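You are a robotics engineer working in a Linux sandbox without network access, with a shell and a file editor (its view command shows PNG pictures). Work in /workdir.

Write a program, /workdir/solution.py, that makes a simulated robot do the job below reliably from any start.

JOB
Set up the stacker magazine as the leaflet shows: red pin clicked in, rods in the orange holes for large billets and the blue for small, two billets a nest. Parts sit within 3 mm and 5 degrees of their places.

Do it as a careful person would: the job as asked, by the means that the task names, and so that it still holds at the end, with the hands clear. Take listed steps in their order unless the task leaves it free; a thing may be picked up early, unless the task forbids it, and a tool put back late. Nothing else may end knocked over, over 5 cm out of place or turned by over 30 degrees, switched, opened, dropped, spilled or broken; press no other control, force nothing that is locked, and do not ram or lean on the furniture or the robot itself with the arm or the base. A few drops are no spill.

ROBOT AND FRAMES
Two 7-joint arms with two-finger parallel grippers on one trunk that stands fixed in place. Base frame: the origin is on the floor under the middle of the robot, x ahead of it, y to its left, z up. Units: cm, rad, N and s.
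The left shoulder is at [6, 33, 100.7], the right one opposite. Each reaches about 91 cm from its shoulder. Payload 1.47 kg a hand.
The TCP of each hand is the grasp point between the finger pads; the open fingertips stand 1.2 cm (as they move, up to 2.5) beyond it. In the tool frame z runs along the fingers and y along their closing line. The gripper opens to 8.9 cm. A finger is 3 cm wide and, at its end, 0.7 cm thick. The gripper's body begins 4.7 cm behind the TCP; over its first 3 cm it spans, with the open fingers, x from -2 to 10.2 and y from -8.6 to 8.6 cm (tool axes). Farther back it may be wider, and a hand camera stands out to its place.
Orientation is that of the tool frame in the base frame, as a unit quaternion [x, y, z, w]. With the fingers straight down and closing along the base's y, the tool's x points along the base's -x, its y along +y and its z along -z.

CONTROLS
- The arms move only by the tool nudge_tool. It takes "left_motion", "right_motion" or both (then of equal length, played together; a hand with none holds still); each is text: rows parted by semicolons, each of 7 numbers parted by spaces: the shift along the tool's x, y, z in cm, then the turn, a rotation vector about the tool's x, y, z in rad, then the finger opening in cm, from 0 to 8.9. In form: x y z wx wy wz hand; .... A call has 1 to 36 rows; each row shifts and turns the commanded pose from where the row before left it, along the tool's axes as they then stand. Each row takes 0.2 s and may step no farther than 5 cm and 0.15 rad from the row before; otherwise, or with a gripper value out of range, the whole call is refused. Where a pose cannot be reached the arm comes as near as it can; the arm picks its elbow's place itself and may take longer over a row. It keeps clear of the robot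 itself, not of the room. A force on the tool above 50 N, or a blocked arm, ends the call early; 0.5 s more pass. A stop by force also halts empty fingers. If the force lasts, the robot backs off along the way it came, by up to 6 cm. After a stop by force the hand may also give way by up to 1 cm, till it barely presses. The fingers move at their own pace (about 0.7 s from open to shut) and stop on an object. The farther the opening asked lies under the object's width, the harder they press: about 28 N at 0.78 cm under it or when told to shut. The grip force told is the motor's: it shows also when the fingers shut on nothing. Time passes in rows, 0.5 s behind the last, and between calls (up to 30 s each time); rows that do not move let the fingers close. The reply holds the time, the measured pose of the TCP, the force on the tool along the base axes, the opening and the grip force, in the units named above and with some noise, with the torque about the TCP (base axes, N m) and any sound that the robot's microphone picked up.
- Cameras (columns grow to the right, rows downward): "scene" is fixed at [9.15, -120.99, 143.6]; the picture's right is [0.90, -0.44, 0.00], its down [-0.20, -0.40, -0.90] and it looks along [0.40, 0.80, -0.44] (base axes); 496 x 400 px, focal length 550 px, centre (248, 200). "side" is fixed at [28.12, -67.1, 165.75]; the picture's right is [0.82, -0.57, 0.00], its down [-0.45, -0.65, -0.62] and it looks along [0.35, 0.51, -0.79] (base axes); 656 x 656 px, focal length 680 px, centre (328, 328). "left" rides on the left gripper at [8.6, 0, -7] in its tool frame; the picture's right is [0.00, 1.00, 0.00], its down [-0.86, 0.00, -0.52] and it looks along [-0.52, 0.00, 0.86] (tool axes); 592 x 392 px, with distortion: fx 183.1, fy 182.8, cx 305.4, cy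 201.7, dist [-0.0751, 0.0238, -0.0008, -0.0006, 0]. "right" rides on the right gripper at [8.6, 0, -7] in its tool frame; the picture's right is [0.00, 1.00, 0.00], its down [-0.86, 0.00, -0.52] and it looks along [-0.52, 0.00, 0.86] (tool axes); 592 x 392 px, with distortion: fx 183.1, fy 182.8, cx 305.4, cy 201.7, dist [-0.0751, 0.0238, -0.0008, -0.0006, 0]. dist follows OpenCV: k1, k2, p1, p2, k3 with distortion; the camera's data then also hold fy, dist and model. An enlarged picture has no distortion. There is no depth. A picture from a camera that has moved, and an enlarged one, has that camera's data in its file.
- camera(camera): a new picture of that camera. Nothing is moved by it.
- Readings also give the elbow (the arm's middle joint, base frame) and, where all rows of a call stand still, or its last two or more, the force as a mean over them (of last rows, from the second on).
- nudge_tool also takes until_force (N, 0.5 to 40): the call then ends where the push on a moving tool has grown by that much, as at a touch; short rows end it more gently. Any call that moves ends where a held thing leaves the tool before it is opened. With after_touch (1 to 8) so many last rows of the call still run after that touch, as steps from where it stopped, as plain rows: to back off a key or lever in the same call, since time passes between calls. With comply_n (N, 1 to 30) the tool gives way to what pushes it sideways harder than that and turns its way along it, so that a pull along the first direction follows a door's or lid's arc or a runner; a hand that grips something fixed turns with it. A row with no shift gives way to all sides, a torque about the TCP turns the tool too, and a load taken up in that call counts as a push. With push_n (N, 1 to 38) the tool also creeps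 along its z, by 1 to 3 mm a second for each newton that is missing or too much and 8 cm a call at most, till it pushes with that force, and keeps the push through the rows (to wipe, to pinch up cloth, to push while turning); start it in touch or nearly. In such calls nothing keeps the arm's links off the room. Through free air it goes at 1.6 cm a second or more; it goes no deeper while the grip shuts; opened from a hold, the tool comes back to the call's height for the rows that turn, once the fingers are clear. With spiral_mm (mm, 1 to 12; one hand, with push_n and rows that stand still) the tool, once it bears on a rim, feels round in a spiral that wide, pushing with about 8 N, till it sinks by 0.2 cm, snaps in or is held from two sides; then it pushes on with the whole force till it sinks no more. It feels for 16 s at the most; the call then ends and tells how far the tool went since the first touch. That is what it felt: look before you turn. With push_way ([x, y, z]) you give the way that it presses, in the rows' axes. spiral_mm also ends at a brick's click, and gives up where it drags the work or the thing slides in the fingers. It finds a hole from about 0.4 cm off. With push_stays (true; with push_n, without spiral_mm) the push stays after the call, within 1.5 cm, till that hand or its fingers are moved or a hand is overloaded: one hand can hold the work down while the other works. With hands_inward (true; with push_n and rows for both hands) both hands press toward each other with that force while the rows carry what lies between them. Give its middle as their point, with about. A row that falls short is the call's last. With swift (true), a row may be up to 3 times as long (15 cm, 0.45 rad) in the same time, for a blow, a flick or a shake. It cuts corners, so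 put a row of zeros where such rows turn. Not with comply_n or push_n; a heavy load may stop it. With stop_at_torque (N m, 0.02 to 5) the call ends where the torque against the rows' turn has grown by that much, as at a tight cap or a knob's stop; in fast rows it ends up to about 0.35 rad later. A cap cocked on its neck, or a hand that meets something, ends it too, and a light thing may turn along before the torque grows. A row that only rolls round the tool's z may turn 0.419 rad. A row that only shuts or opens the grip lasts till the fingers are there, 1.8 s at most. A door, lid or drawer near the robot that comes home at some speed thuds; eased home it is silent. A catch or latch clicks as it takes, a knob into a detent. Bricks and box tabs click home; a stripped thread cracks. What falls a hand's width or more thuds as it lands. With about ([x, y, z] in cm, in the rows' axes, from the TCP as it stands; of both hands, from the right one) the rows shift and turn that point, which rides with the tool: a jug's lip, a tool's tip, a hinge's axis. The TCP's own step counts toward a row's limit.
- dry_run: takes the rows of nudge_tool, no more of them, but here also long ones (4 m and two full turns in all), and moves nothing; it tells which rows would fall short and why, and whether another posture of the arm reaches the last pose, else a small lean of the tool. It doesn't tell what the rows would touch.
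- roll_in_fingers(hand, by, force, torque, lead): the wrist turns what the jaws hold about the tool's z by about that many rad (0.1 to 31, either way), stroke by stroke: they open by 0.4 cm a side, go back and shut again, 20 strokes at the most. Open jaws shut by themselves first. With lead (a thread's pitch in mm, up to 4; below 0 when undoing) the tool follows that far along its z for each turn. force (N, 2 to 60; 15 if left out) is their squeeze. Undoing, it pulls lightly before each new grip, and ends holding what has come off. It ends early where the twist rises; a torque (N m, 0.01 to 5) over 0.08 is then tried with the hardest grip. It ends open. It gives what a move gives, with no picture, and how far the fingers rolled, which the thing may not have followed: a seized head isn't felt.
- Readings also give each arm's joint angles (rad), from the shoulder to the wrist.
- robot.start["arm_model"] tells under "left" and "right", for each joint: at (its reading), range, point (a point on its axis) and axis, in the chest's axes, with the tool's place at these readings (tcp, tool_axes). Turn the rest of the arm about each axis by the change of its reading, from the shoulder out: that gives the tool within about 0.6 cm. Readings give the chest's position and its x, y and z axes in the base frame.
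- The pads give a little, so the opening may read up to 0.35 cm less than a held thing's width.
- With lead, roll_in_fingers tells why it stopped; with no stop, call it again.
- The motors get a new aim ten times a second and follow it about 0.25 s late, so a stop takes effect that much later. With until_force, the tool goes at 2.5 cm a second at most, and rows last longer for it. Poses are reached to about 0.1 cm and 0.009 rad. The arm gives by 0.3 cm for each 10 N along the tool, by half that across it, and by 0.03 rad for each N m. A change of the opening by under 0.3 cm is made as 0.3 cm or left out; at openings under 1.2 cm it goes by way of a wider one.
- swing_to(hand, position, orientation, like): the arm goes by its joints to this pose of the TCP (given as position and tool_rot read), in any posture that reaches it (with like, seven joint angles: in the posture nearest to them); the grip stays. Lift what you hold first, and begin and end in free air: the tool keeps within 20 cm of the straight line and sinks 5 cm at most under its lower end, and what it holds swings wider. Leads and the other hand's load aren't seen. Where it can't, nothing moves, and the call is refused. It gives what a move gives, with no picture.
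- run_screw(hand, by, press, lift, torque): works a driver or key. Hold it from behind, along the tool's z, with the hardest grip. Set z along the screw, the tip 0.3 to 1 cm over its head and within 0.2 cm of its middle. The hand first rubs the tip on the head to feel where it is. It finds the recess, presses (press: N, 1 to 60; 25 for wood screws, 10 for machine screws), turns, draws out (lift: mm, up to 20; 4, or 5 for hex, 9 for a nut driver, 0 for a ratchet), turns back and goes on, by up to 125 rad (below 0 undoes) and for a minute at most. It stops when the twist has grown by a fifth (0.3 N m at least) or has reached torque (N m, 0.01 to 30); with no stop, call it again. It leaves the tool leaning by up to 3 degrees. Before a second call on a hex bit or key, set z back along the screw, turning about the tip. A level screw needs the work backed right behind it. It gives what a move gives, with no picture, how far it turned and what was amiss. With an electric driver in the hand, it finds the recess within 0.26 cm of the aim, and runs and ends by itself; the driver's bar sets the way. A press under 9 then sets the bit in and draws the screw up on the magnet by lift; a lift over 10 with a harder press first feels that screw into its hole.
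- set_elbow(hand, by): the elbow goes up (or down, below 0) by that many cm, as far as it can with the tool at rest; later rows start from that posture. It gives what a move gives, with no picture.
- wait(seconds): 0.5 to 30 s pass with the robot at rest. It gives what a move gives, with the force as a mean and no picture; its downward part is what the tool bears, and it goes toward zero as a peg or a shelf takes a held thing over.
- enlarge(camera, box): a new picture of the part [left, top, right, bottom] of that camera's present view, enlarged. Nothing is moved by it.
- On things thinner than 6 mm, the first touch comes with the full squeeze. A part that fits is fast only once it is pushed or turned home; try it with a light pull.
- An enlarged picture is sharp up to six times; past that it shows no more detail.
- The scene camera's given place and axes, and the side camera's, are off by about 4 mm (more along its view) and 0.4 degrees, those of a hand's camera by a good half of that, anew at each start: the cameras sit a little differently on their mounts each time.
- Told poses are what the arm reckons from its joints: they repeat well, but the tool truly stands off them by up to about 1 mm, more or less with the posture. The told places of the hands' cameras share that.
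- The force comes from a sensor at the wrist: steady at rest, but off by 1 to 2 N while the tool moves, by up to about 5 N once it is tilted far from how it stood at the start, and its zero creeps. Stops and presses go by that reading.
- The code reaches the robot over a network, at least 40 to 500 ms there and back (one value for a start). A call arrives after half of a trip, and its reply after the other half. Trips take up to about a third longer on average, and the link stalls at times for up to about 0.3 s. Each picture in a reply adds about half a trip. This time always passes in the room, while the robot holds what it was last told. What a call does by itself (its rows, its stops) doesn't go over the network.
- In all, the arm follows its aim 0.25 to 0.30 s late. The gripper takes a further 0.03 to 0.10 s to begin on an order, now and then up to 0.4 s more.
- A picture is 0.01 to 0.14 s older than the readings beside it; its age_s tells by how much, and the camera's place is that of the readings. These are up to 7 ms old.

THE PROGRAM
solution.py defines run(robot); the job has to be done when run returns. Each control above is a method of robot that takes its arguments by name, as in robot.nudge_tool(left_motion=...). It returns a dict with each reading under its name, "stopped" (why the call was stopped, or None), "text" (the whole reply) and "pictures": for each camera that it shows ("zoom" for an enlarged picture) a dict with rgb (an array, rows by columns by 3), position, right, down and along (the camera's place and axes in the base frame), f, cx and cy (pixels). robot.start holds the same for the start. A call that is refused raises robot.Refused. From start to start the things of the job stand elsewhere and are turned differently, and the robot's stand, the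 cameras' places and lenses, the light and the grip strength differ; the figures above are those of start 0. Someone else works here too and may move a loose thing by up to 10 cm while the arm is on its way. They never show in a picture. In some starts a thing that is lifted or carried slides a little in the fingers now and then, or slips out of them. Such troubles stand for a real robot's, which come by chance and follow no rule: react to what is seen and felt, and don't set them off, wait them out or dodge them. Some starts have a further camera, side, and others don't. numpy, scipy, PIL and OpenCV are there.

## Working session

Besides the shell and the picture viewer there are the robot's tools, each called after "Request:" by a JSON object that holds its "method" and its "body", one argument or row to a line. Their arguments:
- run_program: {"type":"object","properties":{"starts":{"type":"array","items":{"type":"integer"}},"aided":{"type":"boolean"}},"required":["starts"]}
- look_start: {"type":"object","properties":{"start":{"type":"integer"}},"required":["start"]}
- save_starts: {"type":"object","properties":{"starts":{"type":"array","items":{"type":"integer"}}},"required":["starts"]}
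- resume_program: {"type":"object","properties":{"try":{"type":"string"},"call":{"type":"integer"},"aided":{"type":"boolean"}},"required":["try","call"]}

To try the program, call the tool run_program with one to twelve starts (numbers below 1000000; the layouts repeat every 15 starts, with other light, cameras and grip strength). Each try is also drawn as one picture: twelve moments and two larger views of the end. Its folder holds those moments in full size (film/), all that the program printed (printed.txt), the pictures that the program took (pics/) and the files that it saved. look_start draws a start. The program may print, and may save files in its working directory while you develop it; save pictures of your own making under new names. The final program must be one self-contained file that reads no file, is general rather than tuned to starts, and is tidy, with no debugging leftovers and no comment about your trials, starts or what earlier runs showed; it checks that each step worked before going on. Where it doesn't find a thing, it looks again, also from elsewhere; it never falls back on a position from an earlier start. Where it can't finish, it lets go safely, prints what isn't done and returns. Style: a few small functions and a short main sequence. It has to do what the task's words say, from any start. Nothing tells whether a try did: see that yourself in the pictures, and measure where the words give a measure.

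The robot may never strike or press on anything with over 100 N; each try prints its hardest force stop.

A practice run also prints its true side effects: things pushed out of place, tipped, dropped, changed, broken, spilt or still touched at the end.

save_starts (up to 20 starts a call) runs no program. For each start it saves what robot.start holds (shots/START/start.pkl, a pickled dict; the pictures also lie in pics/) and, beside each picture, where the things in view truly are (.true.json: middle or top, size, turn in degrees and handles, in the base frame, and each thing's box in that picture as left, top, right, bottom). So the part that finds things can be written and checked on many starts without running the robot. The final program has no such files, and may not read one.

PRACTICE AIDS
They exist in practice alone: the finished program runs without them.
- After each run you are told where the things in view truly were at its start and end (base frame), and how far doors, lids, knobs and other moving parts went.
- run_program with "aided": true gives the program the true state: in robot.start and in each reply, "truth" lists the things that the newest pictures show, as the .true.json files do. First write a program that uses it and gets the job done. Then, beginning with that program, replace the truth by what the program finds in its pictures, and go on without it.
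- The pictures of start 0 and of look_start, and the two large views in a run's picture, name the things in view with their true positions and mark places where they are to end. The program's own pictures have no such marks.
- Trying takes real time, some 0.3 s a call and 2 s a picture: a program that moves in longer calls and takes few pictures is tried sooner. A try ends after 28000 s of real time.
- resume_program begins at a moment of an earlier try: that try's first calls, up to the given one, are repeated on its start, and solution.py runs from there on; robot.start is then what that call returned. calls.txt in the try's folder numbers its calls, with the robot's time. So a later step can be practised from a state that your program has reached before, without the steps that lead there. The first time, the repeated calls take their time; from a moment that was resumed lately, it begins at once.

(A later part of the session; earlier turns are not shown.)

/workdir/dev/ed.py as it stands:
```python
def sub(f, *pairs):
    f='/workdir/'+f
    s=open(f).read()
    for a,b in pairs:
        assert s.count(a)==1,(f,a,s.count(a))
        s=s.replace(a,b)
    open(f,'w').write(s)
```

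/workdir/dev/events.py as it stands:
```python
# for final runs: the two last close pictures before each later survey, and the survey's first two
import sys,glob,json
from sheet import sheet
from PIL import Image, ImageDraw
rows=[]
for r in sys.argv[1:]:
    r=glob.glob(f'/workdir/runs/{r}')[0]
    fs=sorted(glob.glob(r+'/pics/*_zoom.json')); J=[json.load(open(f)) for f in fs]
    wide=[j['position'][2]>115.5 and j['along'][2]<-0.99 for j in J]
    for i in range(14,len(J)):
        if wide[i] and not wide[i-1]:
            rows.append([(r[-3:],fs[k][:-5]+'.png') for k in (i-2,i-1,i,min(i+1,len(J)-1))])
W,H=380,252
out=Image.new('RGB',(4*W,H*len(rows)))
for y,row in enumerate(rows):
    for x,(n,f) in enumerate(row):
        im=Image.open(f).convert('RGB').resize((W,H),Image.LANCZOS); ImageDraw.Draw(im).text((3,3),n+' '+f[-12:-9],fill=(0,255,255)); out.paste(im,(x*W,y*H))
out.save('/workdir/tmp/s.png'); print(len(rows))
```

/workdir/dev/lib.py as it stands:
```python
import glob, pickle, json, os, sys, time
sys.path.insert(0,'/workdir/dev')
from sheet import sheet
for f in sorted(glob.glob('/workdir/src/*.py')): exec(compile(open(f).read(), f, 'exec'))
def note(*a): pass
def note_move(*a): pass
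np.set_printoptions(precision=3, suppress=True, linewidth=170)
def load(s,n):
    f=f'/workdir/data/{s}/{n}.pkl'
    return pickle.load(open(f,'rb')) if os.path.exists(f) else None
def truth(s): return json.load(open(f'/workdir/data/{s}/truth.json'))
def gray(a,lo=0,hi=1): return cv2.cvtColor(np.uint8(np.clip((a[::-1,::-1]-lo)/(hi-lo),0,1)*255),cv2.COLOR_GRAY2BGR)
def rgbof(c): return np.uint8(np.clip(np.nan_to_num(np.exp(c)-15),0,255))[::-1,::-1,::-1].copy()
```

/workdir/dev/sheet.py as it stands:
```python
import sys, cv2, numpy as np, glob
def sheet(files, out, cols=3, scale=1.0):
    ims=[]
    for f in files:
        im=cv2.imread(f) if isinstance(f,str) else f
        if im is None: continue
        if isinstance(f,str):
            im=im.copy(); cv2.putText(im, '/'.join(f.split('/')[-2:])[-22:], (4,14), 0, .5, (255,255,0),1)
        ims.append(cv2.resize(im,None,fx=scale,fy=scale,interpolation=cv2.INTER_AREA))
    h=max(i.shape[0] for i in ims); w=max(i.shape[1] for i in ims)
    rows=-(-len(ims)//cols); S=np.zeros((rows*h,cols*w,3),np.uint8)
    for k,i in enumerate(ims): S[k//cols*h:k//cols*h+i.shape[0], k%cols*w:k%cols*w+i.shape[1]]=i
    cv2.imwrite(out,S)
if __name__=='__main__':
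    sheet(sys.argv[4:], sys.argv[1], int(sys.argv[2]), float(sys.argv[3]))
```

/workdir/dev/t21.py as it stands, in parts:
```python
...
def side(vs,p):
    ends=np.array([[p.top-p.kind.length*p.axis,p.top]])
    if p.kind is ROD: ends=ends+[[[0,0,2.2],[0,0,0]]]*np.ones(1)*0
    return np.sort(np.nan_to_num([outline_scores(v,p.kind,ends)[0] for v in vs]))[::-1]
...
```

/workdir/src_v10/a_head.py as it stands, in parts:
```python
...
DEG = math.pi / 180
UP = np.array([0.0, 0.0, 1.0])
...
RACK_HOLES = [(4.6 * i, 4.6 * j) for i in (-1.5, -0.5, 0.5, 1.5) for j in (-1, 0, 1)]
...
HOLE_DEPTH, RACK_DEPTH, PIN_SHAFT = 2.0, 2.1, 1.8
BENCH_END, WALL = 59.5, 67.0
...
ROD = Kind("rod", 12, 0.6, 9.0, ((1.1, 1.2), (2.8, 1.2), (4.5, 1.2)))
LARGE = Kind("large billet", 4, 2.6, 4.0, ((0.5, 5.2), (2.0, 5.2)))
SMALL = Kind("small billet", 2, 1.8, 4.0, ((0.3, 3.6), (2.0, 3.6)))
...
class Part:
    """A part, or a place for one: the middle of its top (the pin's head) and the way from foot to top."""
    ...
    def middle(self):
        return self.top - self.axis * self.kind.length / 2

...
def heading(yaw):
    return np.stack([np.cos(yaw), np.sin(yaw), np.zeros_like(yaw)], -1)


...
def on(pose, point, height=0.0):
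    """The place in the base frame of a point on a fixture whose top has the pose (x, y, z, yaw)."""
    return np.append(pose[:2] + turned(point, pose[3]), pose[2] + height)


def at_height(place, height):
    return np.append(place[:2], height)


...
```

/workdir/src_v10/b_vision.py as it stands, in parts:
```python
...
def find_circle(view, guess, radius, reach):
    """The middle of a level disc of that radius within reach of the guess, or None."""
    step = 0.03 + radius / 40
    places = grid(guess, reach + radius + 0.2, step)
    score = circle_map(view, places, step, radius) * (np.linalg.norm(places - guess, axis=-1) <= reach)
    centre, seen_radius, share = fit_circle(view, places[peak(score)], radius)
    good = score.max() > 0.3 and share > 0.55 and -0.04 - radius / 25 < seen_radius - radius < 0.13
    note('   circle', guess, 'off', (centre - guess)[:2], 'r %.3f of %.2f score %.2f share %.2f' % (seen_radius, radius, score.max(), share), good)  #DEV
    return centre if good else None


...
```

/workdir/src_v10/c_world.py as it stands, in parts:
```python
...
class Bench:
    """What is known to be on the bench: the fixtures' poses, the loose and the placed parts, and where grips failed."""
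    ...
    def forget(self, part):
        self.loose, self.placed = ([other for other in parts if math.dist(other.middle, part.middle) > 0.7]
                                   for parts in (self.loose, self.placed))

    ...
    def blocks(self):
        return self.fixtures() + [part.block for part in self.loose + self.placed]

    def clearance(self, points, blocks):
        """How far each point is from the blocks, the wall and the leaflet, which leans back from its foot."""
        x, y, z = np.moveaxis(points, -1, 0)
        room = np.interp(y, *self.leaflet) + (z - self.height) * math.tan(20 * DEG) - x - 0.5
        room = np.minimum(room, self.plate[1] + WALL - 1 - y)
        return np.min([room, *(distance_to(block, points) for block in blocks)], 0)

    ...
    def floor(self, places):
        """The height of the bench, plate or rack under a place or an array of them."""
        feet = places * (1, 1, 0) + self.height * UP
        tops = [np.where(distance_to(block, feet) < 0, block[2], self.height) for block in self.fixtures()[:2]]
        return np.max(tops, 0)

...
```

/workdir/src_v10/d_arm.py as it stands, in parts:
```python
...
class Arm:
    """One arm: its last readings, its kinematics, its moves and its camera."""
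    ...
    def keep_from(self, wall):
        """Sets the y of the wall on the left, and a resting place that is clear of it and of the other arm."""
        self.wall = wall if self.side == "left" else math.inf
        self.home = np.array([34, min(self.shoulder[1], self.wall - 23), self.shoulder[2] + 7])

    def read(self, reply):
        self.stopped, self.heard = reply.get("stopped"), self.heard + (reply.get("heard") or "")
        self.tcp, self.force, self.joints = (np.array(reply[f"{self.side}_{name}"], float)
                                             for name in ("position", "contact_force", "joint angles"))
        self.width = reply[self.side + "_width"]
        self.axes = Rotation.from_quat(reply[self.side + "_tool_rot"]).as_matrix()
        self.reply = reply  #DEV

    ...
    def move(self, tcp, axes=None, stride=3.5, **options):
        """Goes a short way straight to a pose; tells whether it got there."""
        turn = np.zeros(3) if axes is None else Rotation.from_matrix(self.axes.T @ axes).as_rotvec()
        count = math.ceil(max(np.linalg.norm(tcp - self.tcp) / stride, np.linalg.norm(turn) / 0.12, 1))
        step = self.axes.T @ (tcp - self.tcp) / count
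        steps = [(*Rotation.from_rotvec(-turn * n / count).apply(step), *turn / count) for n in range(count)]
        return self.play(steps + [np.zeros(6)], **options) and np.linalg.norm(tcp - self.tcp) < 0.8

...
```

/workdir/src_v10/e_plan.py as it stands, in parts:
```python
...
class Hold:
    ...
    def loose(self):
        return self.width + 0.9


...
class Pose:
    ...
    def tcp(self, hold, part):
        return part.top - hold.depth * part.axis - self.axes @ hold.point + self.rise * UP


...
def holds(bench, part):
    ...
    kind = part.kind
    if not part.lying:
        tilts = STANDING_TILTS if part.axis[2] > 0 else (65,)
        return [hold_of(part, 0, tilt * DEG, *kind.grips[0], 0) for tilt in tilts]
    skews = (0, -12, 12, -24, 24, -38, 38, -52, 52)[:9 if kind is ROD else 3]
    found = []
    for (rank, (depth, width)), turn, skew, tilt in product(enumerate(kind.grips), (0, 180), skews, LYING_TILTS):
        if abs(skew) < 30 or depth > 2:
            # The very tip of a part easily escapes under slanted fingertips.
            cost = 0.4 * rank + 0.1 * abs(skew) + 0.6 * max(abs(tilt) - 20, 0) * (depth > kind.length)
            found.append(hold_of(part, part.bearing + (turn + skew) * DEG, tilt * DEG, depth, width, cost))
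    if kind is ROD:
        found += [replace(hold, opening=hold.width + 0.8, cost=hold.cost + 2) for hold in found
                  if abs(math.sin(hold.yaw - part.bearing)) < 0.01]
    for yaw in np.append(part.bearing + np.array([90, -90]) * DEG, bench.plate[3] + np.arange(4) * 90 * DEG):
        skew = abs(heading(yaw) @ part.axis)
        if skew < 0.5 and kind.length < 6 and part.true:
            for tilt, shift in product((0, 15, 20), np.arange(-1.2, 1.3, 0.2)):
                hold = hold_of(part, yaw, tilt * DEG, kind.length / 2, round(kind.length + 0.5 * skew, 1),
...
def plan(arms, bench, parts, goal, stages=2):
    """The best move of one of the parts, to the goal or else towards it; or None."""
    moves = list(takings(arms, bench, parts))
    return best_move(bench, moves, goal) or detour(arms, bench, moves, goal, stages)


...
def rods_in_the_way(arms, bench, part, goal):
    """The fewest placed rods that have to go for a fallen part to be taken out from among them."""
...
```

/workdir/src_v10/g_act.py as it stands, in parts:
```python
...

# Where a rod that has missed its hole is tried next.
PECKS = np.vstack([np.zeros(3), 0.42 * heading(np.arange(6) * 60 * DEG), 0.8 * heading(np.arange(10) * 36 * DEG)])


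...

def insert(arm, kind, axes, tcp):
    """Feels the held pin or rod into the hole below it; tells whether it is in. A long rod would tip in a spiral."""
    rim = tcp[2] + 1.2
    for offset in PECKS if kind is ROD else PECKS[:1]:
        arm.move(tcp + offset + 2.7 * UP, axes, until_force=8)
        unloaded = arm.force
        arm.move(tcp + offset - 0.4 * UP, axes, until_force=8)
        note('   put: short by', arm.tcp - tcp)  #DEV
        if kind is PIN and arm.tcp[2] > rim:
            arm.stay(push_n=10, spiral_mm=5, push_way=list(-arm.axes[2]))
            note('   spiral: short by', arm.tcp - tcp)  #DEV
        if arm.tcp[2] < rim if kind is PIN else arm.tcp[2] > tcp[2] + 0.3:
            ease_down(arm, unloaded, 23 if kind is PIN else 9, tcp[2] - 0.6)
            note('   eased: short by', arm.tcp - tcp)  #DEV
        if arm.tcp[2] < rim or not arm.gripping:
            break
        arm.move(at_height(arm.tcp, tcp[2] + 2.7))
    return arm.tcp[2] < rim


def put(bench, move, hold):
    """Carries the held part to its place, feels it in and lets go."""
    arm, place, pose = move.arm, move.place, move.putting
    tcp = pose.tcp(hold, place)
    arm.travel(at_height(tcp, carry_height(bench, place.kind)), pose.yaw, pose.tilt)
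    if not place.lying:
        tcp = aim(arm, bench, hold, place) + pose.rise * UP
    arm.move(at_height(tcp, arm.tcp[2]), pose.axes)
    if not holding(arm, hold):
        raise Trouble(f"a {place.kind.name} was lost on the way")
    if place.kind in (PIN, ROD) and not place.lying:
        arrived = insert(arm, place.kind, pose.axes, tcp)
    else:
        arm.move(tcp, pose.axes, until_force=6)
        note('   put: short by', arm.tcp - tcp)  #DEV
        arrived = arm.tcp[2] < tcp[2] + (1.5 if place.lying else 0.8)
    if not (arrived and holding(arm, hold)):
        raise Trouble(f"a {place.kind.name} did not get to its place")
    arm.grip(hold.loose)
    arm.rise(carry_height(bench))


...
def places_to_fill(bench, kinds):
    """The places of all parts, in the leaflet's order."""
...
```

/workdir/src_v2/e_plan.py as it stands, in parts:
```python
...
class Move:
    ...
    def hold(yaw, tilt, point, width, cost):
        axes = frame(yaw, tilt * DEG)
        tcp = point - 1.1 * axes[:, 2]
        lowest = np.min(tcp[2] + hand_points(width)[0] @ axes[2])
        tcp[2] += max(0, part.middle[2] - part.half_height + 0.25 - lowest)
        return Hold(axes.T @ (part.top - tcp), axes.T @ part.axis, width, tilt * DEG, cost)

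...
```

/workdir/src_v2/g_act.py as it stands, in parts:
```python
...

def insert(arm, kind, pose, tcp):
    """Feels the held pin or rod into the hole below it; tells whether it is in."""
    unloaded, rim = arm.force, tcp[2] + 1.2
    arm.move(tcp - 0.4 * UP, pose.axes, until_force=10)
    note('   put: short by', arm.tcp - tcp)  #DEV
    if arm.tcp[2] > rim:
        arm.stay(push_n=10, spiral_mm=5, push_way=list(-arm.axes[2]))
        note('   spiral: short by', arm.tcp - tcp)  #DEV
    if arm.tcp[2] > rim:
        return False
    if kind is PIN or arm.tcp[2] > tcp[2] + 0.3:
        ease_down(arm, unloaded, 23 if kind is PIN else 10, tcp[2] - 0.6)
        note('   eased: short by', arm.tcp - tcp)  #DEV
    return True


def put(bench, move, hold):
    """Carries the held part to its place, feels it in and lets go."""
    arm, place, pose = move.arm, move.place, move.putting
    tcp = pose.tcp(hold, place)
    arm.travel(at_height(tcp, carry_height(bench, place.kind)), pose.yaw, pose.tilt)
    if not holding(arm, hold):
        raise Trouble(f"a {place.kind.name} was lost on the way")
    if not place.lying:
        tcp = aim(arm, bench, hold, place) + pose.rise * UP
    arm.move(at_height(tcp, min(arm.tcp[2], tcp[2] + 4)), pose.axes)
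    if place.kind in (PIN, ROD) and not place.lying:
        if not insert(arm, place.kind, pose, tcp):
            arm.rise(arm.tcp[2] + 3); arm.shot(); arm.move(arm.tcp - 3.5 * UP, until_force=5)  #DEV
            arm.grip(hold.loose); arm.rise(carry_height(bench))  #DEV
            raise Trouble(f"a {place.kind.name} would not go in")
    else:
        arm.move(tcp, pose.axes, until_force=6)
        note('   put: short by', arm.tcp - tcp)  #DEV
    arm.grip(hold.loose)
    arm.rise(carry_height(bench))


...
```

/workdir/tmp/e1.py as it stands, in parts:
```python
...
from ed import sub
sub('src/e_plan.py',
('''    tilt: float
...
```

```bash
cd /workdir && python - <<'EOF'
import glob,re,collections
C=collections.Counter()
for f in sorted(glob.glob('runs/*/log.txt')):
    if int(f[5:8])<20: continue
    T=open(f).read().split('\nMOVE ')
    for blk in T[1:]:
        head=blk.split('\n')[0]
        m=re.match(r'(\w+) rod \[(.*?)\] y(-?\d+) t(-?\d+) w 1.2 -> \[(.*?)\] y(-?\d+) t(-?\d+)',head)
        if not m or int(m.group(7))>=60: continue
        blk=blk.split('TROUBLE')[0] + ' TROUBLE '*('TROUBLE' in blk)
        pk=re.findall(r'put: short by \[(.*?)\]',blk); es=re.findall(r'eased: short by \[(.*?)\]',blk)
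        C[len(pk),len(es)]+=1
        if len(pk)>1: print(f,head,pk,es)
print(C)
EOF
cat dev/t62.py; ls dev; sed -n 1,60p dev/mode_*.py | head -120
```

```text
Counter({(1, 0): 657, (0, 0): 133, (1, 1): 19})
from lib import *
import lib
W=pickle.load(open('tmp/worlds.pkl','rb'))
class Rb: start=pickle.load(open('shots/0/start.pkl','rb'))
arms=[Arm(Rb,'left'),Arm(Rb,'right')]
part_no=int(sys.argv[1]); N=int(sys.argv[2])
def case(i):
    rng=np.random.default_rng(i); s=15+i%15
    w=W[s]; b=Bench(w['plate']); b.rack=w['rack']; b.leaflet=w['leaflet']
    for a in arms: a.keep_from(b.plate[1]+WALL)
    goals=list(places_to_fill(b,[LARGE,SMALL,LARGE])); b.placed=goals[:13]
    bil=[Part(LARGE if 'large' in n else SMALL,q,UP) for n,q in w['billets']]
    order=rng.permutation(6); k=rng.integers(6); me=bil[order[0]]
    others=[bil[j] for j in order[1:1+k]]; b.loose=others
    for _ in range(100):
        c=me.middle+rng.uniform(2,16)*heading(rng.uniform(0,2*math.pi)); c[2]=b.height+me.kind.radius
        ax=heading(rng.uniform(0,2*math.pi)); ax[2]=0
        side=np.cross(ax,UP)
        pts=np.array([c+ax*u*2+side*v*me.kind.radius for u in (-1,0,1) for v in (-1,0,1)])
        if b.clearance(pts,b.blocks()).min()>0 and c[0]>48 and abs(c[1]-b.plate[1])<57: break
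    p=Part(me.kind,c+2*ax,ax); b.loose=others+[p]
    return s,b,p,[g for g in goals[13:] if g.kind is me.kind][0]
if __name__=='__main__':
  for i in range(1000+part_no,1000+N,2):
    s,b,p,g=case(i); t0=time.time(); p0=p; rolls=0; lee=0
    while lee<0.7 and rolls<9:
        b.leeway=lee; m=plan(arms,b,[p],g)
        if m: break
        r=rolling(arms,b,p)
        if r:
            n=np.cross(p.axis,UP); n*=np.sign(n@heading(r.taking.yaw)); b.forget(p); p=replace(p,top=p.top-(fingertip(0)-r.hold.point[2])*n); b.loose.append(p); rolls+=1
        else: lee+=0.3
    print(i,s,p.kind.name[0],p0.middle[:2].round(1),'b%.0f'%(p.bearing/DEG%180),'plate y %.1f'%b.plate[1],'room %.1f'%(b.clearance(p0.middle,b.without(p).blocks())-2),'FAIL' if m is None else 'ok lee %.1f t%.0f w%.1f'%(b.leeway,m.taking.tilt/DEG,m.hold.width),'ROLLS %d'%rolls if rolls else '',p.middle[:2].round(1),'%.0fs'%(time.time()-t0),flush=True)
aimerr.py
base.py
billerr.py
build.py
cases.py
devtail.py
dr.sh
droop.py
drops.py
e.py
ed.py
ends.py
ev.sh
events.py
geom.py
lg.sh
lib.py
m1.py
m2.py
m3.py
m4.py
mk411.py
mkres.py
mkresume.py
mode_drag.py
mode_drop.py
mode_pin.py
mode_pinch.py
moves.py
pic2call.py
pins.py
pk.py
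sheet.py
slips.py
stats.py
sum.sh
sv.py
t1.py
t10.py
t11.py
t12.py
t13.py
t14.py
t15.py
t16.py
t17.py
t18.py
t19.py
t2.py
t20.py
t21.py
t22.py
t23.py
t24.py
t25.py
t26.py
t27.py
t28.py
t29.py
t3.py
t30.py
t31.py
t32.py
t33.py
t34.py
t35.py
t36.py
t37.py
t4.py
t5.py
t50.py
t51.py
t52.py
t53.py
t6.py
t60.py
t61.py
t62.py
t63.py
t64.py
t65.py
t7.py
t8.py
t9.py

def run(robot):
    robot = Recorder(robot); arms = [Arm(robot, "left"), Arm(robot, "right")]
    for a in arms: a.keep_from(-3.5 + WALL); a.opening = a.width
    arm = arms[1]
    make_way(arms, arm)
    c = np.array([87.5, -24.9, 75.8]); way = np.array([0.357, -0.934, 0])
    yaw, tilt = 15 * DEG, 50 * DEG
    axes = frame(yaw, tilt); tip = np.array([-1.5, 0, fingertip(0)])
    tcp = c + 0.5 * way + 1.8 * UP - axes @ tip
    arm.travel(at_height(tcp, 91), yaw, tilt); arm.spread(0); arm.look()
    arm.move(tcp + 2 * UP, axes, until_force=5)
    arm.move(tcp - 0.5 * UP, until_force=4)
    arm.look()
    arm.move(arm.tcp + 5 * way, stride=0.5, push_n=6, push_way=list(-arm.axes[2]))
    arm.look()
    arm.rise(91); arm.spread()
    arm.look()

# ---- experiment: let parts fall on purpose, to exercise the recovery
_put = put
_D = dict(rng=None, seen=[])
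def _release(arm, hold, to, share, kind):
    n = max(2, math.ceil(np.linalg.norm(to - arm.tcp) / 4)); step = arm.axes.T @ (to - arm.tcp) / n; k = min(int(share * n), n - 1)
    rows = "; ".join(" ".join(f"{v:.5f}" for v in (*step, 0, 0, 0, arm.opening if i < k else hold.width + 0.5)) for i in range(n))
    a = arm.tcp; arm.opening = hold.width + 0.5
    arm.read(arm.robot.nudge_tool(**{arm.side + "_motion": rows})); note_move(arm, {})
    note('DROP', kind.name, 'at', a + (to - a) * (k + .5) / n)
    raise Trouble('dropped on purpose')
def put(bench, move, hold):
    if _D['rng'] is None: _D['rng'] = np.random.default_rng(int(abs(move.arm.mount[0]) * 1e6))
    key = tuple(move.place.top.round())
    if bench.on_plate(move.place) and not move.place.lying and not move.part.lying and key not in _D['seen']:
        _D['seen'].append(key)
        if _D['rng'].random() < {PIN: 0.2, ROD: 0.4}.get(move.part.kind, 0.4):
            _release(move.arm, hold, at_height(move.putting.tcp(hold, move.place), move.arm.tcp[2]), _D['rng'].random(), move.part.kind)
    _put(bench, move, hold)

goals = lambda b, k, g=goals: list(g(b, k))[:1]

def run(robot):
    robot = Recorder(robot); arms = [Arm(robot, "left"), Arm(robot, "right")]
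    def tell(tag):
        T = {}
        for cam in ('scene', 'side'):
            try:
                for t in robot.camera(camera=cam).get('truth') or []: T[t['name'], tuple(t['centre'])] = t
            except robot.Refused: pass
        note(tag, [(t['name'][:5], t['centre'], t.get('tilt')) for t in T.values() if 'billet' in t['name'] or 'rod' in t['name'] or 'plate' in t['name'] or 'maga' in t['name']])
        return list(T.values())
    T = tell('BEFORE')
    note([t['name'] for t in T])
    y = _PLATE_Y
    bench = Bench(np.array([72, y, 77.2, 0])); bench.rack = np.array([70, y + 32.5, 76.5, 0])
    bench.leaflet = (np.array([-100, 100.]), np.array([86., 86.]))
    for a in arms: a.keep_from(bench.plate[1] + WALL); a.opening = a.width
    goals = list(places_to_fill(bench, [LARGE, SMALL, LARGE])); bench.placed = goals
    for g in goals[-3:]:
        arm = arms[0] if g.top[1] > 10 else arms[1]
        pinch_rods(arms, bench, Move(0, arm, None, g, None), np.zeros(3))
```

```bash
cd /workdir && cp -r src src_v10_bak 2>/dev/null; cat dev/ed.py; python - <<'EOF'
import sys; sys.path.insert(0,'dev')
from ed import sub
sub('g_act.py',
('''# Where a rod that has missed its hole is tried next.
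PECKS = np.vstack([np.zeros(3), 0.42 * heading(np.arange(6) * 60 * DEG), 0.8 * heading(np.arange(10) * 36 * DEG)])
''','''# How far ahead a rod is tried at its hole, one after the other: between the pads it can only swing to and fro.
PECKS = (0, -0.3, 0.3, -0.6, 0.6, -0.9, 0.9, -1.2)
'''),
('''def insert(arm, kind, axes, tcp):''','''def insert(arm, kind, pose, tcp):'''),
('''    for offset in PECKS if kind is ROD else PECKS[:1]:
        arm.move(tcp + offset + 2.7 * UP, axes, until_force=8)
        unloaded = arm.force
        arm.move(tcp + offset - 0.4 * UP, axes, until_force=8)
''','''    for offset in np.outer(PECKS if kind is ROD else 0, heading(pose.yaw)):
        arm.move(tcp + offset + 2.7 * UP, pose.axes, until_force=8)
        unloaded = arm.force
        arm.move(tcp + offset - 0.4 * UP, pose.axes, until_force=8)
'''),
('''            break
        arm.move(at_height(arm.tcp, tcp[2] + 2.7))
''','''            break
        rim = min(rim, arm.tcp[2] - 0.8)
        arm.move(at_height(arm.tcp, tcp[2] + 2.7))
'''),
('insert(arm, place.kind, pose.axes, tcp)','insert(arm, place.kind, pose, tcp)'))
sub('b_vision.py',
('''    good = score.max() > 0.3 and share > 0.55 and -0.04 - radius / 25 < seen_radius - radius < 0.13
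''','''    least = 0.3 if radius > 1 else 0.48  # the fingers can hide much of a wide disc, but not of a small one
    good = score.max() > least and share > 0.55 and -0.04 - radius / 25 < seen_radius - radius < 0.13
'''))
sub('e_plan.py',
('''            # The very tip of a part easily escapes under slanted fingertips.
            cost = 0.4 * rank + 0.1 * abs(skew) + 0.6 * max(abs(tilt) - 20, 0) * (depth > kind.length)
''','''            # Slanted fingertips touch little of a thin part, which then swings between them or escapes.
            slant = max(abs(tilt) - 20, 0) * (0.6 if depth > kind.length else 0.5 * (kind is ROD and tilt < 0))
            cost = 0.4 * rank + 0.1 * abs(skew) + slant
'''))
EOF
cat dev/drops.py | head -60; cat dev/droop.py
```

```text
def sub(f, *pairs):
    f='/workdir/'+f
    s=open(f).read()
    for a,b in pairs:
        assert s.count(a)==1,(f,a,s.count(a))
        s=s.replace(a,b)
    open(f,'w').write(s)
import sys,re,ast,pickle,glob,numpy as np
for run in sys.argv[1:]:
    B=pickle.load(open(f'runs/{run}/bench.pkl','rb')); py=B['plate'][1]; print('==',run,'plate y %.1f'%py)
    old=[]; pend=None
    for n,l in enumerate(open(f'runs/{run}/log.txt'),1):
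        if l.startswith('DROP'):
            v=[float(x) for x in re.findall(r'-?\d+\.\d*',l)]; pend='%d %s (%.0f,%.0f)'%(n,l.split()[1],v[0]-72,v[1]-py)
        elif l.startswith('TROUBLE') and ('lost' in l or 'stopped' in l): pend='%d REAL %s'%(n,l[8:].strip())
        elif l.startswith('SURVEYED'):
            odd=ast.literal_eval(l.split('odd ')[1]); new=[o for o in odd if not any(np.linalg.norm(np.subtract(o[1],p[1]))<.5 for p in old)]
            if pend: print(' ',pend,'->',l.split()[1],' '.join('(%.1f,%.1f,z%.1f %s t%d)'%(o[1][0]-72,o[1][1]-py,o[1][2],o[2],o[3]) for o in new),l.split('missing ')[1].split(' odd')[0].replace('[0, 0, 0, 0]',''))
            pend=None; old+=odd
        elif l.startswith('GAVE'): print('   ',n,l.strip())
import sys,re,math,numpy as np
rows=[]
for run in sys.argv[1:]:
    L=open(f'runs/{run}/log.txt').read().split('\n')
    def P(l):
        m=re.search(r'\[([^\]]*)\] y(\S+) t(\S+) w(\S+)/(\S+) F \[([^\]]*)\]',l); h=re.search(r'HELD \[([^\]]*)\] tilt (\d+)',l)
        return m and (np.array(m[1].split(),float),float(m[3]),float(m[4]),float(m[5]),np.array(m[6].split(),float),h and np.array(h[1].split(),float),h and int(h[2]))
    for i in range(1,len(L)-1):
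        a,b,c=P(L[i-1]),P(L[i]),P(L[i+1])
        if a and b and c and a[3]>2 and b[3]==0.3 and b[6]==90:
            t=math.radians(b[1]); low=b[0][2]-2.53*math.cos(t)-1.5*abs(math.sin(t)); floor=min((74,76.5,77.2),key=lambda f:abs(f+.3-low))
            along=b[5][0]*math.cos(t)+b[5][2]*math.sin(t)-(2.53*math.sin(t)-1.5*np.sign(t)*math.cos(t))
            rows.append((b[1],low-floor,floor,along,b[2],b[4][2],c[6],c[2],run[-2:],i))
for r in sorted(rows,key=lambda r:r[:2]): print('t%.0f low %.2f floor %.0f com-corner %.1f w%.2f Fz%.0f -> tilt %s w%.2f  %s:%d'%r)Traceback (most recent call last):
  File "<stdin>", line 3, in <module>
  File "/workdir/dev/ed.py", line 3, in sub
    s=open(f).read()
      ~~~~^^^
FileNotFoundError: [Errno 2] No such file or directory: '/workdir/g_act.py'
```

```bash
cd /workdir && rm -rf src_v10_bak; diff -r src src_v10 && python - <<'EOF'
import sys; sys.path.insert(0,'dev')
from ed import sub
sub('src/g_act.py',
('''# Where a rod that has missed its hole is tried next.
PECKS = np.vstack([np.zeros(3), 0.42 * heading(np.arange(6) * 60 * DEG), 0.8 * heading(np.arange(10) * 36 * DEG)])
''','''# How far ahead a rod is tried at its hole, one after the other: between the pads it can only swing to and fro.
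PECKS = (0, -0.3, 0.3, -0.6, 0.6, -0.9, 0.9, -1.2)
'''),
('''def insert(arm, kind, axes, tcp):''','''def insert(arm, kind, pose, tcp):'''),
('''    for offset in PECKS if kind is ROD else PECKS[:1]:
        arm.move(tcp + offset + 2.7 * UP, axes, until_force=8)
        unloaded = arm.force
        arm.move(tcp + offset - 0.4 * UP, axes, until_force=8)
''','''    for offset in np.outer(PECKS if kind is ROD else 0, heading(pose.yaw)):
        arm.move(tcp + offset + 2.7 * UP, pose.axes, until_force=8)
        unloaded = arm.force
        arm.move(tcp + offset - 0.4 * UP, pose.axes, until_force=8)
'''),
('''            break
        arm.move(at_height(arm.tcp, tcp[2] + 2.7))
''','''            break
        rim = min(rim, arm.tcp[2] - 0.8)
        arm.move(at_height(arm.tcp, tcp[2] + 2.7))
'''),
('insert(arm, place.kind, pose.axes, tcp)','insert(arm, place.kind, pose, tcp)'))
sub('src/b_vision.py',
('''    good = score.max() > 0.3 and share > 0.55 and -0.04 - radius / 25 < seen_radius - radius < 0.13
''','''    least = 0.3 if radius > 1 else 0.48  # the fingers can hide much of a wide disc, but not of a small one
    good = score.max() > least and share > 0.55 and -0.04 - radius / 25 < seen_radius - radius < 0.13
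'''))
sub('src/e_plan.py',
('''            # The very tip of a part easily escapes under slanted fingertips.
            cost = 0.4 * rank + 0.1 * abs(skew) + 0.6 * max(abs(tilt) - 20, 0) * (depth > kind.length)
''','''            # Slanted fingertips touch little of a thin part, which then swings between them or escapes.
            slant = max(abs(tilt) - 20, 0) * (0.6 if depth > kind.length else 0.5 * (kind is ROD and tilt < 0))
            cost = 0.4 * rank + 0.1 * abs(skew) + slant
'''))
EOF
cat > dev/t66.py <<'EOF'
# random lying rods: which take tilt does the final (level) move use?
from lib import *
import lib
W=pickle.load(open('tmp/worlds.pkl','rb'))
class Rb: start=pickle.load(open('shots/0/start.pkl','rb'))
arms=[Arm(Rb,'left'),Arm(Rb,'right')]
def case(i):
    rng=np.random.default_rng(i); s=15+i%15
    w=W[s]; b=Bench(w['plate']); b.rack=w['rack']; b.leaflet=w['leaflet']
    for a in arms: a.keep_from(b.plate[1]+WALL)
    goals=list(places_to_fill(b,[LARGE,SMALL,LARGE])); k=rng.integers(12); b.placed=goals[:1+k]
    b.loose=[Part(LARGE if 'large' in n else SMALL,q,UP) for n,q in w['billets']]
    holes=sorted(RACK_HOLES,key=lambda h:h[0])[:11-k]
    b.loose+=[Part(ROD,on(b.rack,h,ROD.length-RACK_DEPTH),UP) for h in holes]
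    for _ in range(1000):
        c=np.array([rng.uniform(55,82),b.plate[1]+rng.uniform(-5,50),0]); c[2]=b.floor(c)+0.6
        ax=heading(rng.uniform(0,2*math.pi)); ax[2]=0
        pts=c+np.outer(np.linspace(-4.5,4.5,10),ax)
        if b.clearance(pts,b.blocks()).min()>0.55 and (b.floor(pts[2:-2])==b.floor(c)).all(): break
    p=Part(ROD,c+4.5*ax,ax); b.loose.append(p)
    return s,b,p,goals[1+k]
for i in range(int(sys.argv[1]),int(sys.argv[2]),2):
    s,b,p,g=case(i); out=[]; t0=time.time(); p0=p
    for _ in range(4):
        m=plan(arms,b,[p],g)
        if m is None: out.append('NONE'); break
        out.append('%s t%.0f d%.1f %s c%.1f'%(m.arm.side[0],m.taking.tilt/DEG,m.hold.depth,'goal' if m.place is g else 'lie' if m.place.lying else 'rack',m.cost))
        if m.place is g: break
        b.forget(p); p=m.place; b.loose.append(p)
    print(i,s,p0.middle.round(0),'b%.0f'%(p0.bearing/DEG%180),' | '.join(out),'%.0fs'%(time.time()-t0),flush=True)
EOF
(python dev/t66.py 0 40 > tmp/a.txt & python dev/t66.py 1 40 > tmp/b.txt; wait); cat tmp/a.txt tmp/b.txt
```

```text
0 15 [77. 37. 75.] b38 l t-15 d2.8 goal c9.0 1s
2 17 [71. 32. 77.] b68 l t-15 d1.1 goal c9.7 1s
4 19 [69. 40. 75.] b29 l t-15 d1.1 goal c8.3 1s
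6 21 [82. 26. 77.] b63 l t-25 d1.1 goal c15.9 1s
8 23 [82. -6. 75.] b104 NONE 0s
10 25 [69. -6. 78.] b68 NONE 1s
12 27 [58. 46. 75.] b129 l t-15 d4.5 goal c9.4 1s
14 29 [74. 17. 75.] b26 NONE 1s
16 16 [67. -8. 78.] b125 r t-15 d2.8 goal c9.8 1s
18 18 [63. 27. 77.] b147 l t-15 d4.5 goal c10.2 1s
20 20 [77. -8. 78.] b119 NONE 1s
22 22 [60. 11. 75.] b55 l t-15 d1.1 goal c12.8 2s
24 24 [66. 18. 77.] b2 NONE 1s
26 26 [69.  5. 78.] b166 r t-15 d1.1 goal c10.6 1s
28 28 [79. 24. 77.] b12 l t-15 d2.8 goal c12.4 1s
30 15 [67. -8. 78.] b33 l t-15 d1.1 goal c10.8 1s
32 17 [74. 45. 75.] b168 l t-15 d4.5 goal c9.4 1s
34 19 [79. 15. 75.] b167 NONE 1s
36 21 [66. 41. 75.] b145 l t-15 d2.8 goal c12.2 1s
38 23 [ 59. -20.  75.] b85 r t-15 d2.8 goal c6.5 1s
1 16 [59.  9. 75.] b73 l t-15 d1.1 goal c6.0 2s
3 18 [58. 10. 75.] b172 r t-15 d1.1 goal c7.1 2s
5 20 [56. 13. 75.] b147 r t-15 d1.1 goal c6.5 1s
7 22 [63. 54. 75.] b2 l t-15 d4.5 goal c8.8 1s
9 24 [74. 37. 75.] b130 l t-15 d2.8 goal c7.5 1s
11 26 [59. 38. 75.] b25 l t-15 d1.1 goal c5.1 1s
13 28 [57. 33. 75.] b41 l t-15 d1.1 goal c9.4 1s
15 15 [77.  5. 78.] b16 NONE 1s
17 17 [72. 32. 77.] b6 l t30 d1.1 lie c6.2 | r t-15 d1.1 goal c5.9 10s
19 19 [72. 26. 77.] b43 l t-15 d4.5 goal c14.8 1s
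21 21 [72. 45. 75.] b152 l t20 d1.1 lie c3.4 | r t-15 d2.8 goal c6.1 8s
23 23 [ 72. -17.  78.] b41 r t-15 d1.1 goal c11.0 1s
25 25 [55. -2. 75.] b132 r t-15 d1.1 goal c5.8 2s
27 27 [80. 40. 77.] b4 l t-15 d2.8 goal c18.1 1s
29 29 [58. -7. 75.] b142 r t-15 d2.8 goal c6.4 2s
31 16 [60. 40. 75.] b109 l t-15 d1.1 goal c7.7 1s
33 18 [70. 36. 75.] b92 l t-15 d2.8 goal c6.8 1s
35 20 [67. 43. 75.] b161 l t-15 d4.5 goal c7.9 1s
37 22 [73. 10. 78.] b73 l t-15 d2.8 goal c13.2 1s
39 24 [61. 38. 75.] b60 l t-15 d1.1 goal c7.1 1s
```

```bash
cd /workdir && cat > dev/t67.py <<'EOF'
# rods lying flat in the gap between plate and rack
from lib import *
import lib
W=pickle.load(open('tmp/worlds.pkl','rb'))
class Rb: start=pickle.load(open('shots/0/start.pkl','rb'))
arms=[Arm(Rb,'left'),Arm(Rb,'right')]
def case(i):
    rng=np.random.default_rng(i); s=15+i%15
    w=W[s]; b=Bench(w['plate']); b.rack=w['rack']; b.leaflet=w['leaflet']
    for a in arms: a.keep_from(b.plate[1]+WALL)
    goals=list(places_to_fill(b,[LARGE,SMALL,LARGE])); b.placed=goals[:12]
    b.loose=[Part(LARGE if 'large' in n else SMALL,q,UP) for n,q in w['billets']]
    for _ in range(1000):
        c=np.array([rng.uniform(60,82),b.plate[1]+rng.uniform(18,26),0]); c[2]=b.height+0.6
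        ax=heading(rng.uniform(0,2*math.pi)); ax[2]=0
        pts=c+np.outer(np.linspace(-4.5,4.5,10),ax)
        if b.clearance(pts,b.blocks()).min()>0.55: break
    p=Part(ROD,c+4.5*ax,ax); b.loose.append(p)
    return s,b,p,goals[12]
if __name__=='__main__':
  for i in range(int(sys.argv[1]),int(sys.argv[2]),2):
    s,b,p,g=case(i); t0=time.time(); res='FAIL'
    for lee in (0,0.15,0.3,0.45,0.6):
        b.leeway=lee
        m=plan(arms,b,[p],g)
        if m: res='ok lee %.2f t%.0f d%.1f'%(lee,m.taking.tilt/DEG,m.hold.depth); break
        if r:=rods_in_the_way(arms,b,p,g): res='dig %d lee %.2f'%(len(r),lee); break
    print(i,s,(p.middle-b.plate[:3])[:2].round(1),'b%.0f'%(p.bearing/DEG%180),res,'%.0fs'%(time.time()-t0),flush=True)
EOF
(python dev/t67.py 0 50 > tmp/a.txt & python dev/t67.py 1 50 > tmp/b.txt; wait); cat tmp/a.txt tmp/b.txt | sort -k5; sed -n 20,60p src/a_head.py
```

```text
10 25 [ 9.  19.7] b118 ok lee 0.00 t-25 d2.8 1s
45 15 [ 4.  22.2] b167 ok lee 0.00 t45 d1.1 8s
24 24 [ 8.8 18.2] b109 ok lee 0.00 t30 d1.1 8s
44 29 [ 9.3 19.3] b129 ok lee 0.00 t-25 d1.1 1s
6 21 [ 9.4 20.2] b142 ok lee 0.00 t-25 d1.1 1s
13 28 [ 9.6 20.3] b113 ok lee 0.00 t30 d2.8 7s
1 16 [ 8.9 20.5] b152 ok lee 0.00 t30 d1.1 8s
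41 26 [ 8.3 20.8] b121 ok lee 0.00 t-25 d2.8 1s
5 20 [ 6.7 21.1] b177 ok lee 0.00 t30 d1.1 8s
16 16 [ 0.5 21.4] b34 ok lee 0.00 t-15 d4.5 1s
15 15 [ 8.1 21.7] b168 ok lee 0.00 t30 d4.5 8s
22 22 [ 2.3 21.7] b176 ok lee 0.00 t-15 d4.5 1s
38 23 [ 6.3 22. ] b158 ok lee 0.00 t30 d2.8 7s
4 19 [ 8.7 22.1] b171 ok lee 0.00 t30 d1.1 8s
19 19 [ 5.1 22.3] b166 ok lee 0.00 t30 d1.1 8s
18 18 [ 2.3 22.6] b171 ok lee 0.15 t30 d2.8 9s
14 29 [ 6.9 23.1] b17 dig 1 lee 0.00 5s
49 19 [ 1.7 23.2] b5 ok lee 0.30 t-25 d1.1 3s
23 23 [ 1.7 23.9] b7 ok lee 0.60 t-25 d1.1 6s
46 16 [ 1.9 24.2] b4 FAIL 6s
0 15 [ 8.7 24.5] b1 FAIL 5s
20 20 [ 5.9 24.5] b2 FAIL 5s
11 26 [-9.2 22. ] b37 ok lee 0.00 t-15 d1.1 1s
17 17 [-11.7  20. ] b37 ok lee 0.00 t-15 d2.8 1s
25 25 [-8.5 18. ] b78 ok lee 0.00 t-25 d1.1 1s
27 27 [-11.7  19.6] b106 ok lee 0.00 t-15 d2.8 1s
33 18 [-10.   18.6] b108 ok lee 0.00 t-15 d1.1 1s
47 17 [-11.5  18.4] b118 ok lee 0.00 t-15 d1.1 1s
28 28 [-11.3  18.4] b119 ok lee 0.00 t-15 d2.8 2s
37 22 [-11.5  20.1] b120 ok lee 0.00 t-15 d2.8 1s
31 16 [-1.6 23.4] b14 ok lee 0.00 t-25 d1.1 1s
40 25 [-3.8 22.2] b15 ok lee 0.00 t-25 d1.1 1s
12 27 [-1.9 21.7] b154 ok lee 0.00 t-15 d4.5 1s
26 26 [-1.4 22.5] b154 ok lee 0.00 t30 d2.8 8s
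42 27 [-2. 21.] b154 ok lee 0.00 t45 d4.5 8s
35 20 [-4.4 21.7] b157 ok lee 0.00 t30 d4.5 8s
43 28 [-12.   20.5] b163 ok lee 0.00 t-15 d1.1 1s
8 23 [-3.4 22.9] b163 ok lee 0.00 t30 d1.1 7s
32 17 [-4.9 23.5] b170 ok lee 0.45 t20 d1.1 12s
39 24 [-1.3 22.5] b171 ok lee 0.00 t-15 d4.5 1s
9 24 [-3.8 22.8] b172 ok lee 0.00 t30 d1.1 8s
21 21 [-10.  23.] b173 ok lee 0.00 t-15 d1.1 1s
7 22 [-6.5 21.6] b2 ok lee 0.00 t-15 d1.1 1s
34 19 [-5.7 23.8] b3 FAIL 8s
30 15 [-6.7 21.4] b33 ok lee 0.00 t30 d2.8 8s
36 21 [-3.1 23.5] b4 ok lee 0.45 t30 d1.1 12s
48 18 [-3.4 22.8] b5 ok lee 0.00 t-15 d1.1 1s
3 18 [-9.4 21.1] b6 ok lee 0.00 t-15 d1.1 1s
29 29 [-10.9  22.1] b7 ok lee 0.00 t-15 d1.1 1s
2 17 [-9.8 18.3] b73 ok lee 0.00 t-15 d1.1 1s
# Sizes of the fixtures in cm; points on them are counted from their middles.
PLATE_SIZE, RACK_SIZE = (16.0, 35.9, 3.2), (28.0, 14.3, 2.5)
NESTS = np.array([(0, 11.5), (0, 0), (0, -11.5)])
ORANGE = 3.335 * np.array([(1, 0), (0, 1), (0, -1), (-1, 0)])
BLUE = 2.535 * math.sqrt(0.5) * np.array([(1, 1), (1, -1), (-1, 1), (-1, -1)])
RINGS = [(nest + hole, warmth) for nest in NESTS for holes, warmth in ((ORANGE, 1), (BLUE, -1)) for hole in holes]
RED_HOLE, LABEL = (-5.8, 5.75), (-6.1, 0.0)
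TABS = [(x, y) for x in (-5.0, 5.0) for y in (-19.2, 19.2)]
RACK_HOLES = [(4.6 * i, 4.6 * j) for i in (-1.5, -0.5, 0.5, 1.5) for j in (-1, 0, 1)]
SPARE_HOLE = (-11.6, 0.0)
HOLE_DEPTH, RACK_DEPTH, PIN_SHAFT = 2.0, 2.1, 1.8
BENCH_END, WALL = 59.5, 67.0
# The pin's head, collar and shaft: paint (1 red, 2 grey) and outline as (distance from the head's end, radius).
PIN_OUTLINE = [(1, [(0, 0.95), (0.3, 1.2), (1.75, 1.2), (2.0, 1.0)]), (1, [(2.0, 0.85), (2.8, 0.85)]),
               (2, [(2.8, 0.5), (4.6, 0.5)])]


@dataclass(frozen=True)
class Kind:
    """A sort of round part. Its grips, best first, are (distance of the pads from its top, its width there)."""
    name: str
    count: int
    radius: float
    length: float
    grips: tuple


PIN = Kind("pin", 1, 1.2, 4.6, ((0.3, 2.4), (-0.25, 2.4), (1.2, 2.4), (5.0, 1.0)))
ROD = Kind("rod", 12, 0.6, 9.0, ((1.1, 1.2), (2.8, 1.2), (4.5, 1.2)))
LARGE = Kind("large billet", 4, 2.6, 4.0, ((0.5, 5.2), (2.0, 5.2)))
SMALL = Kind("small billet", 2, 1.8, 4.0, ((0.3, 3.6), (2.0, 3.6)))
KINDS = (PIN, ROD, LARGE, SMALL)
HOLES = {LARGE: ORANGE, SMALL: BLUE}


@dataclass(eq=False)
class Part:
    """A part, or a place for one: the middle of its top (the pin's head) and the way from foot to top."""
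    kind: Kind
    top: np.ndarray
    axis: np.ndarray
```

```bash
cd /workdir/dev && python events.py 041_start424 041_start429 041_start431 041_start435
```

```text
7
```

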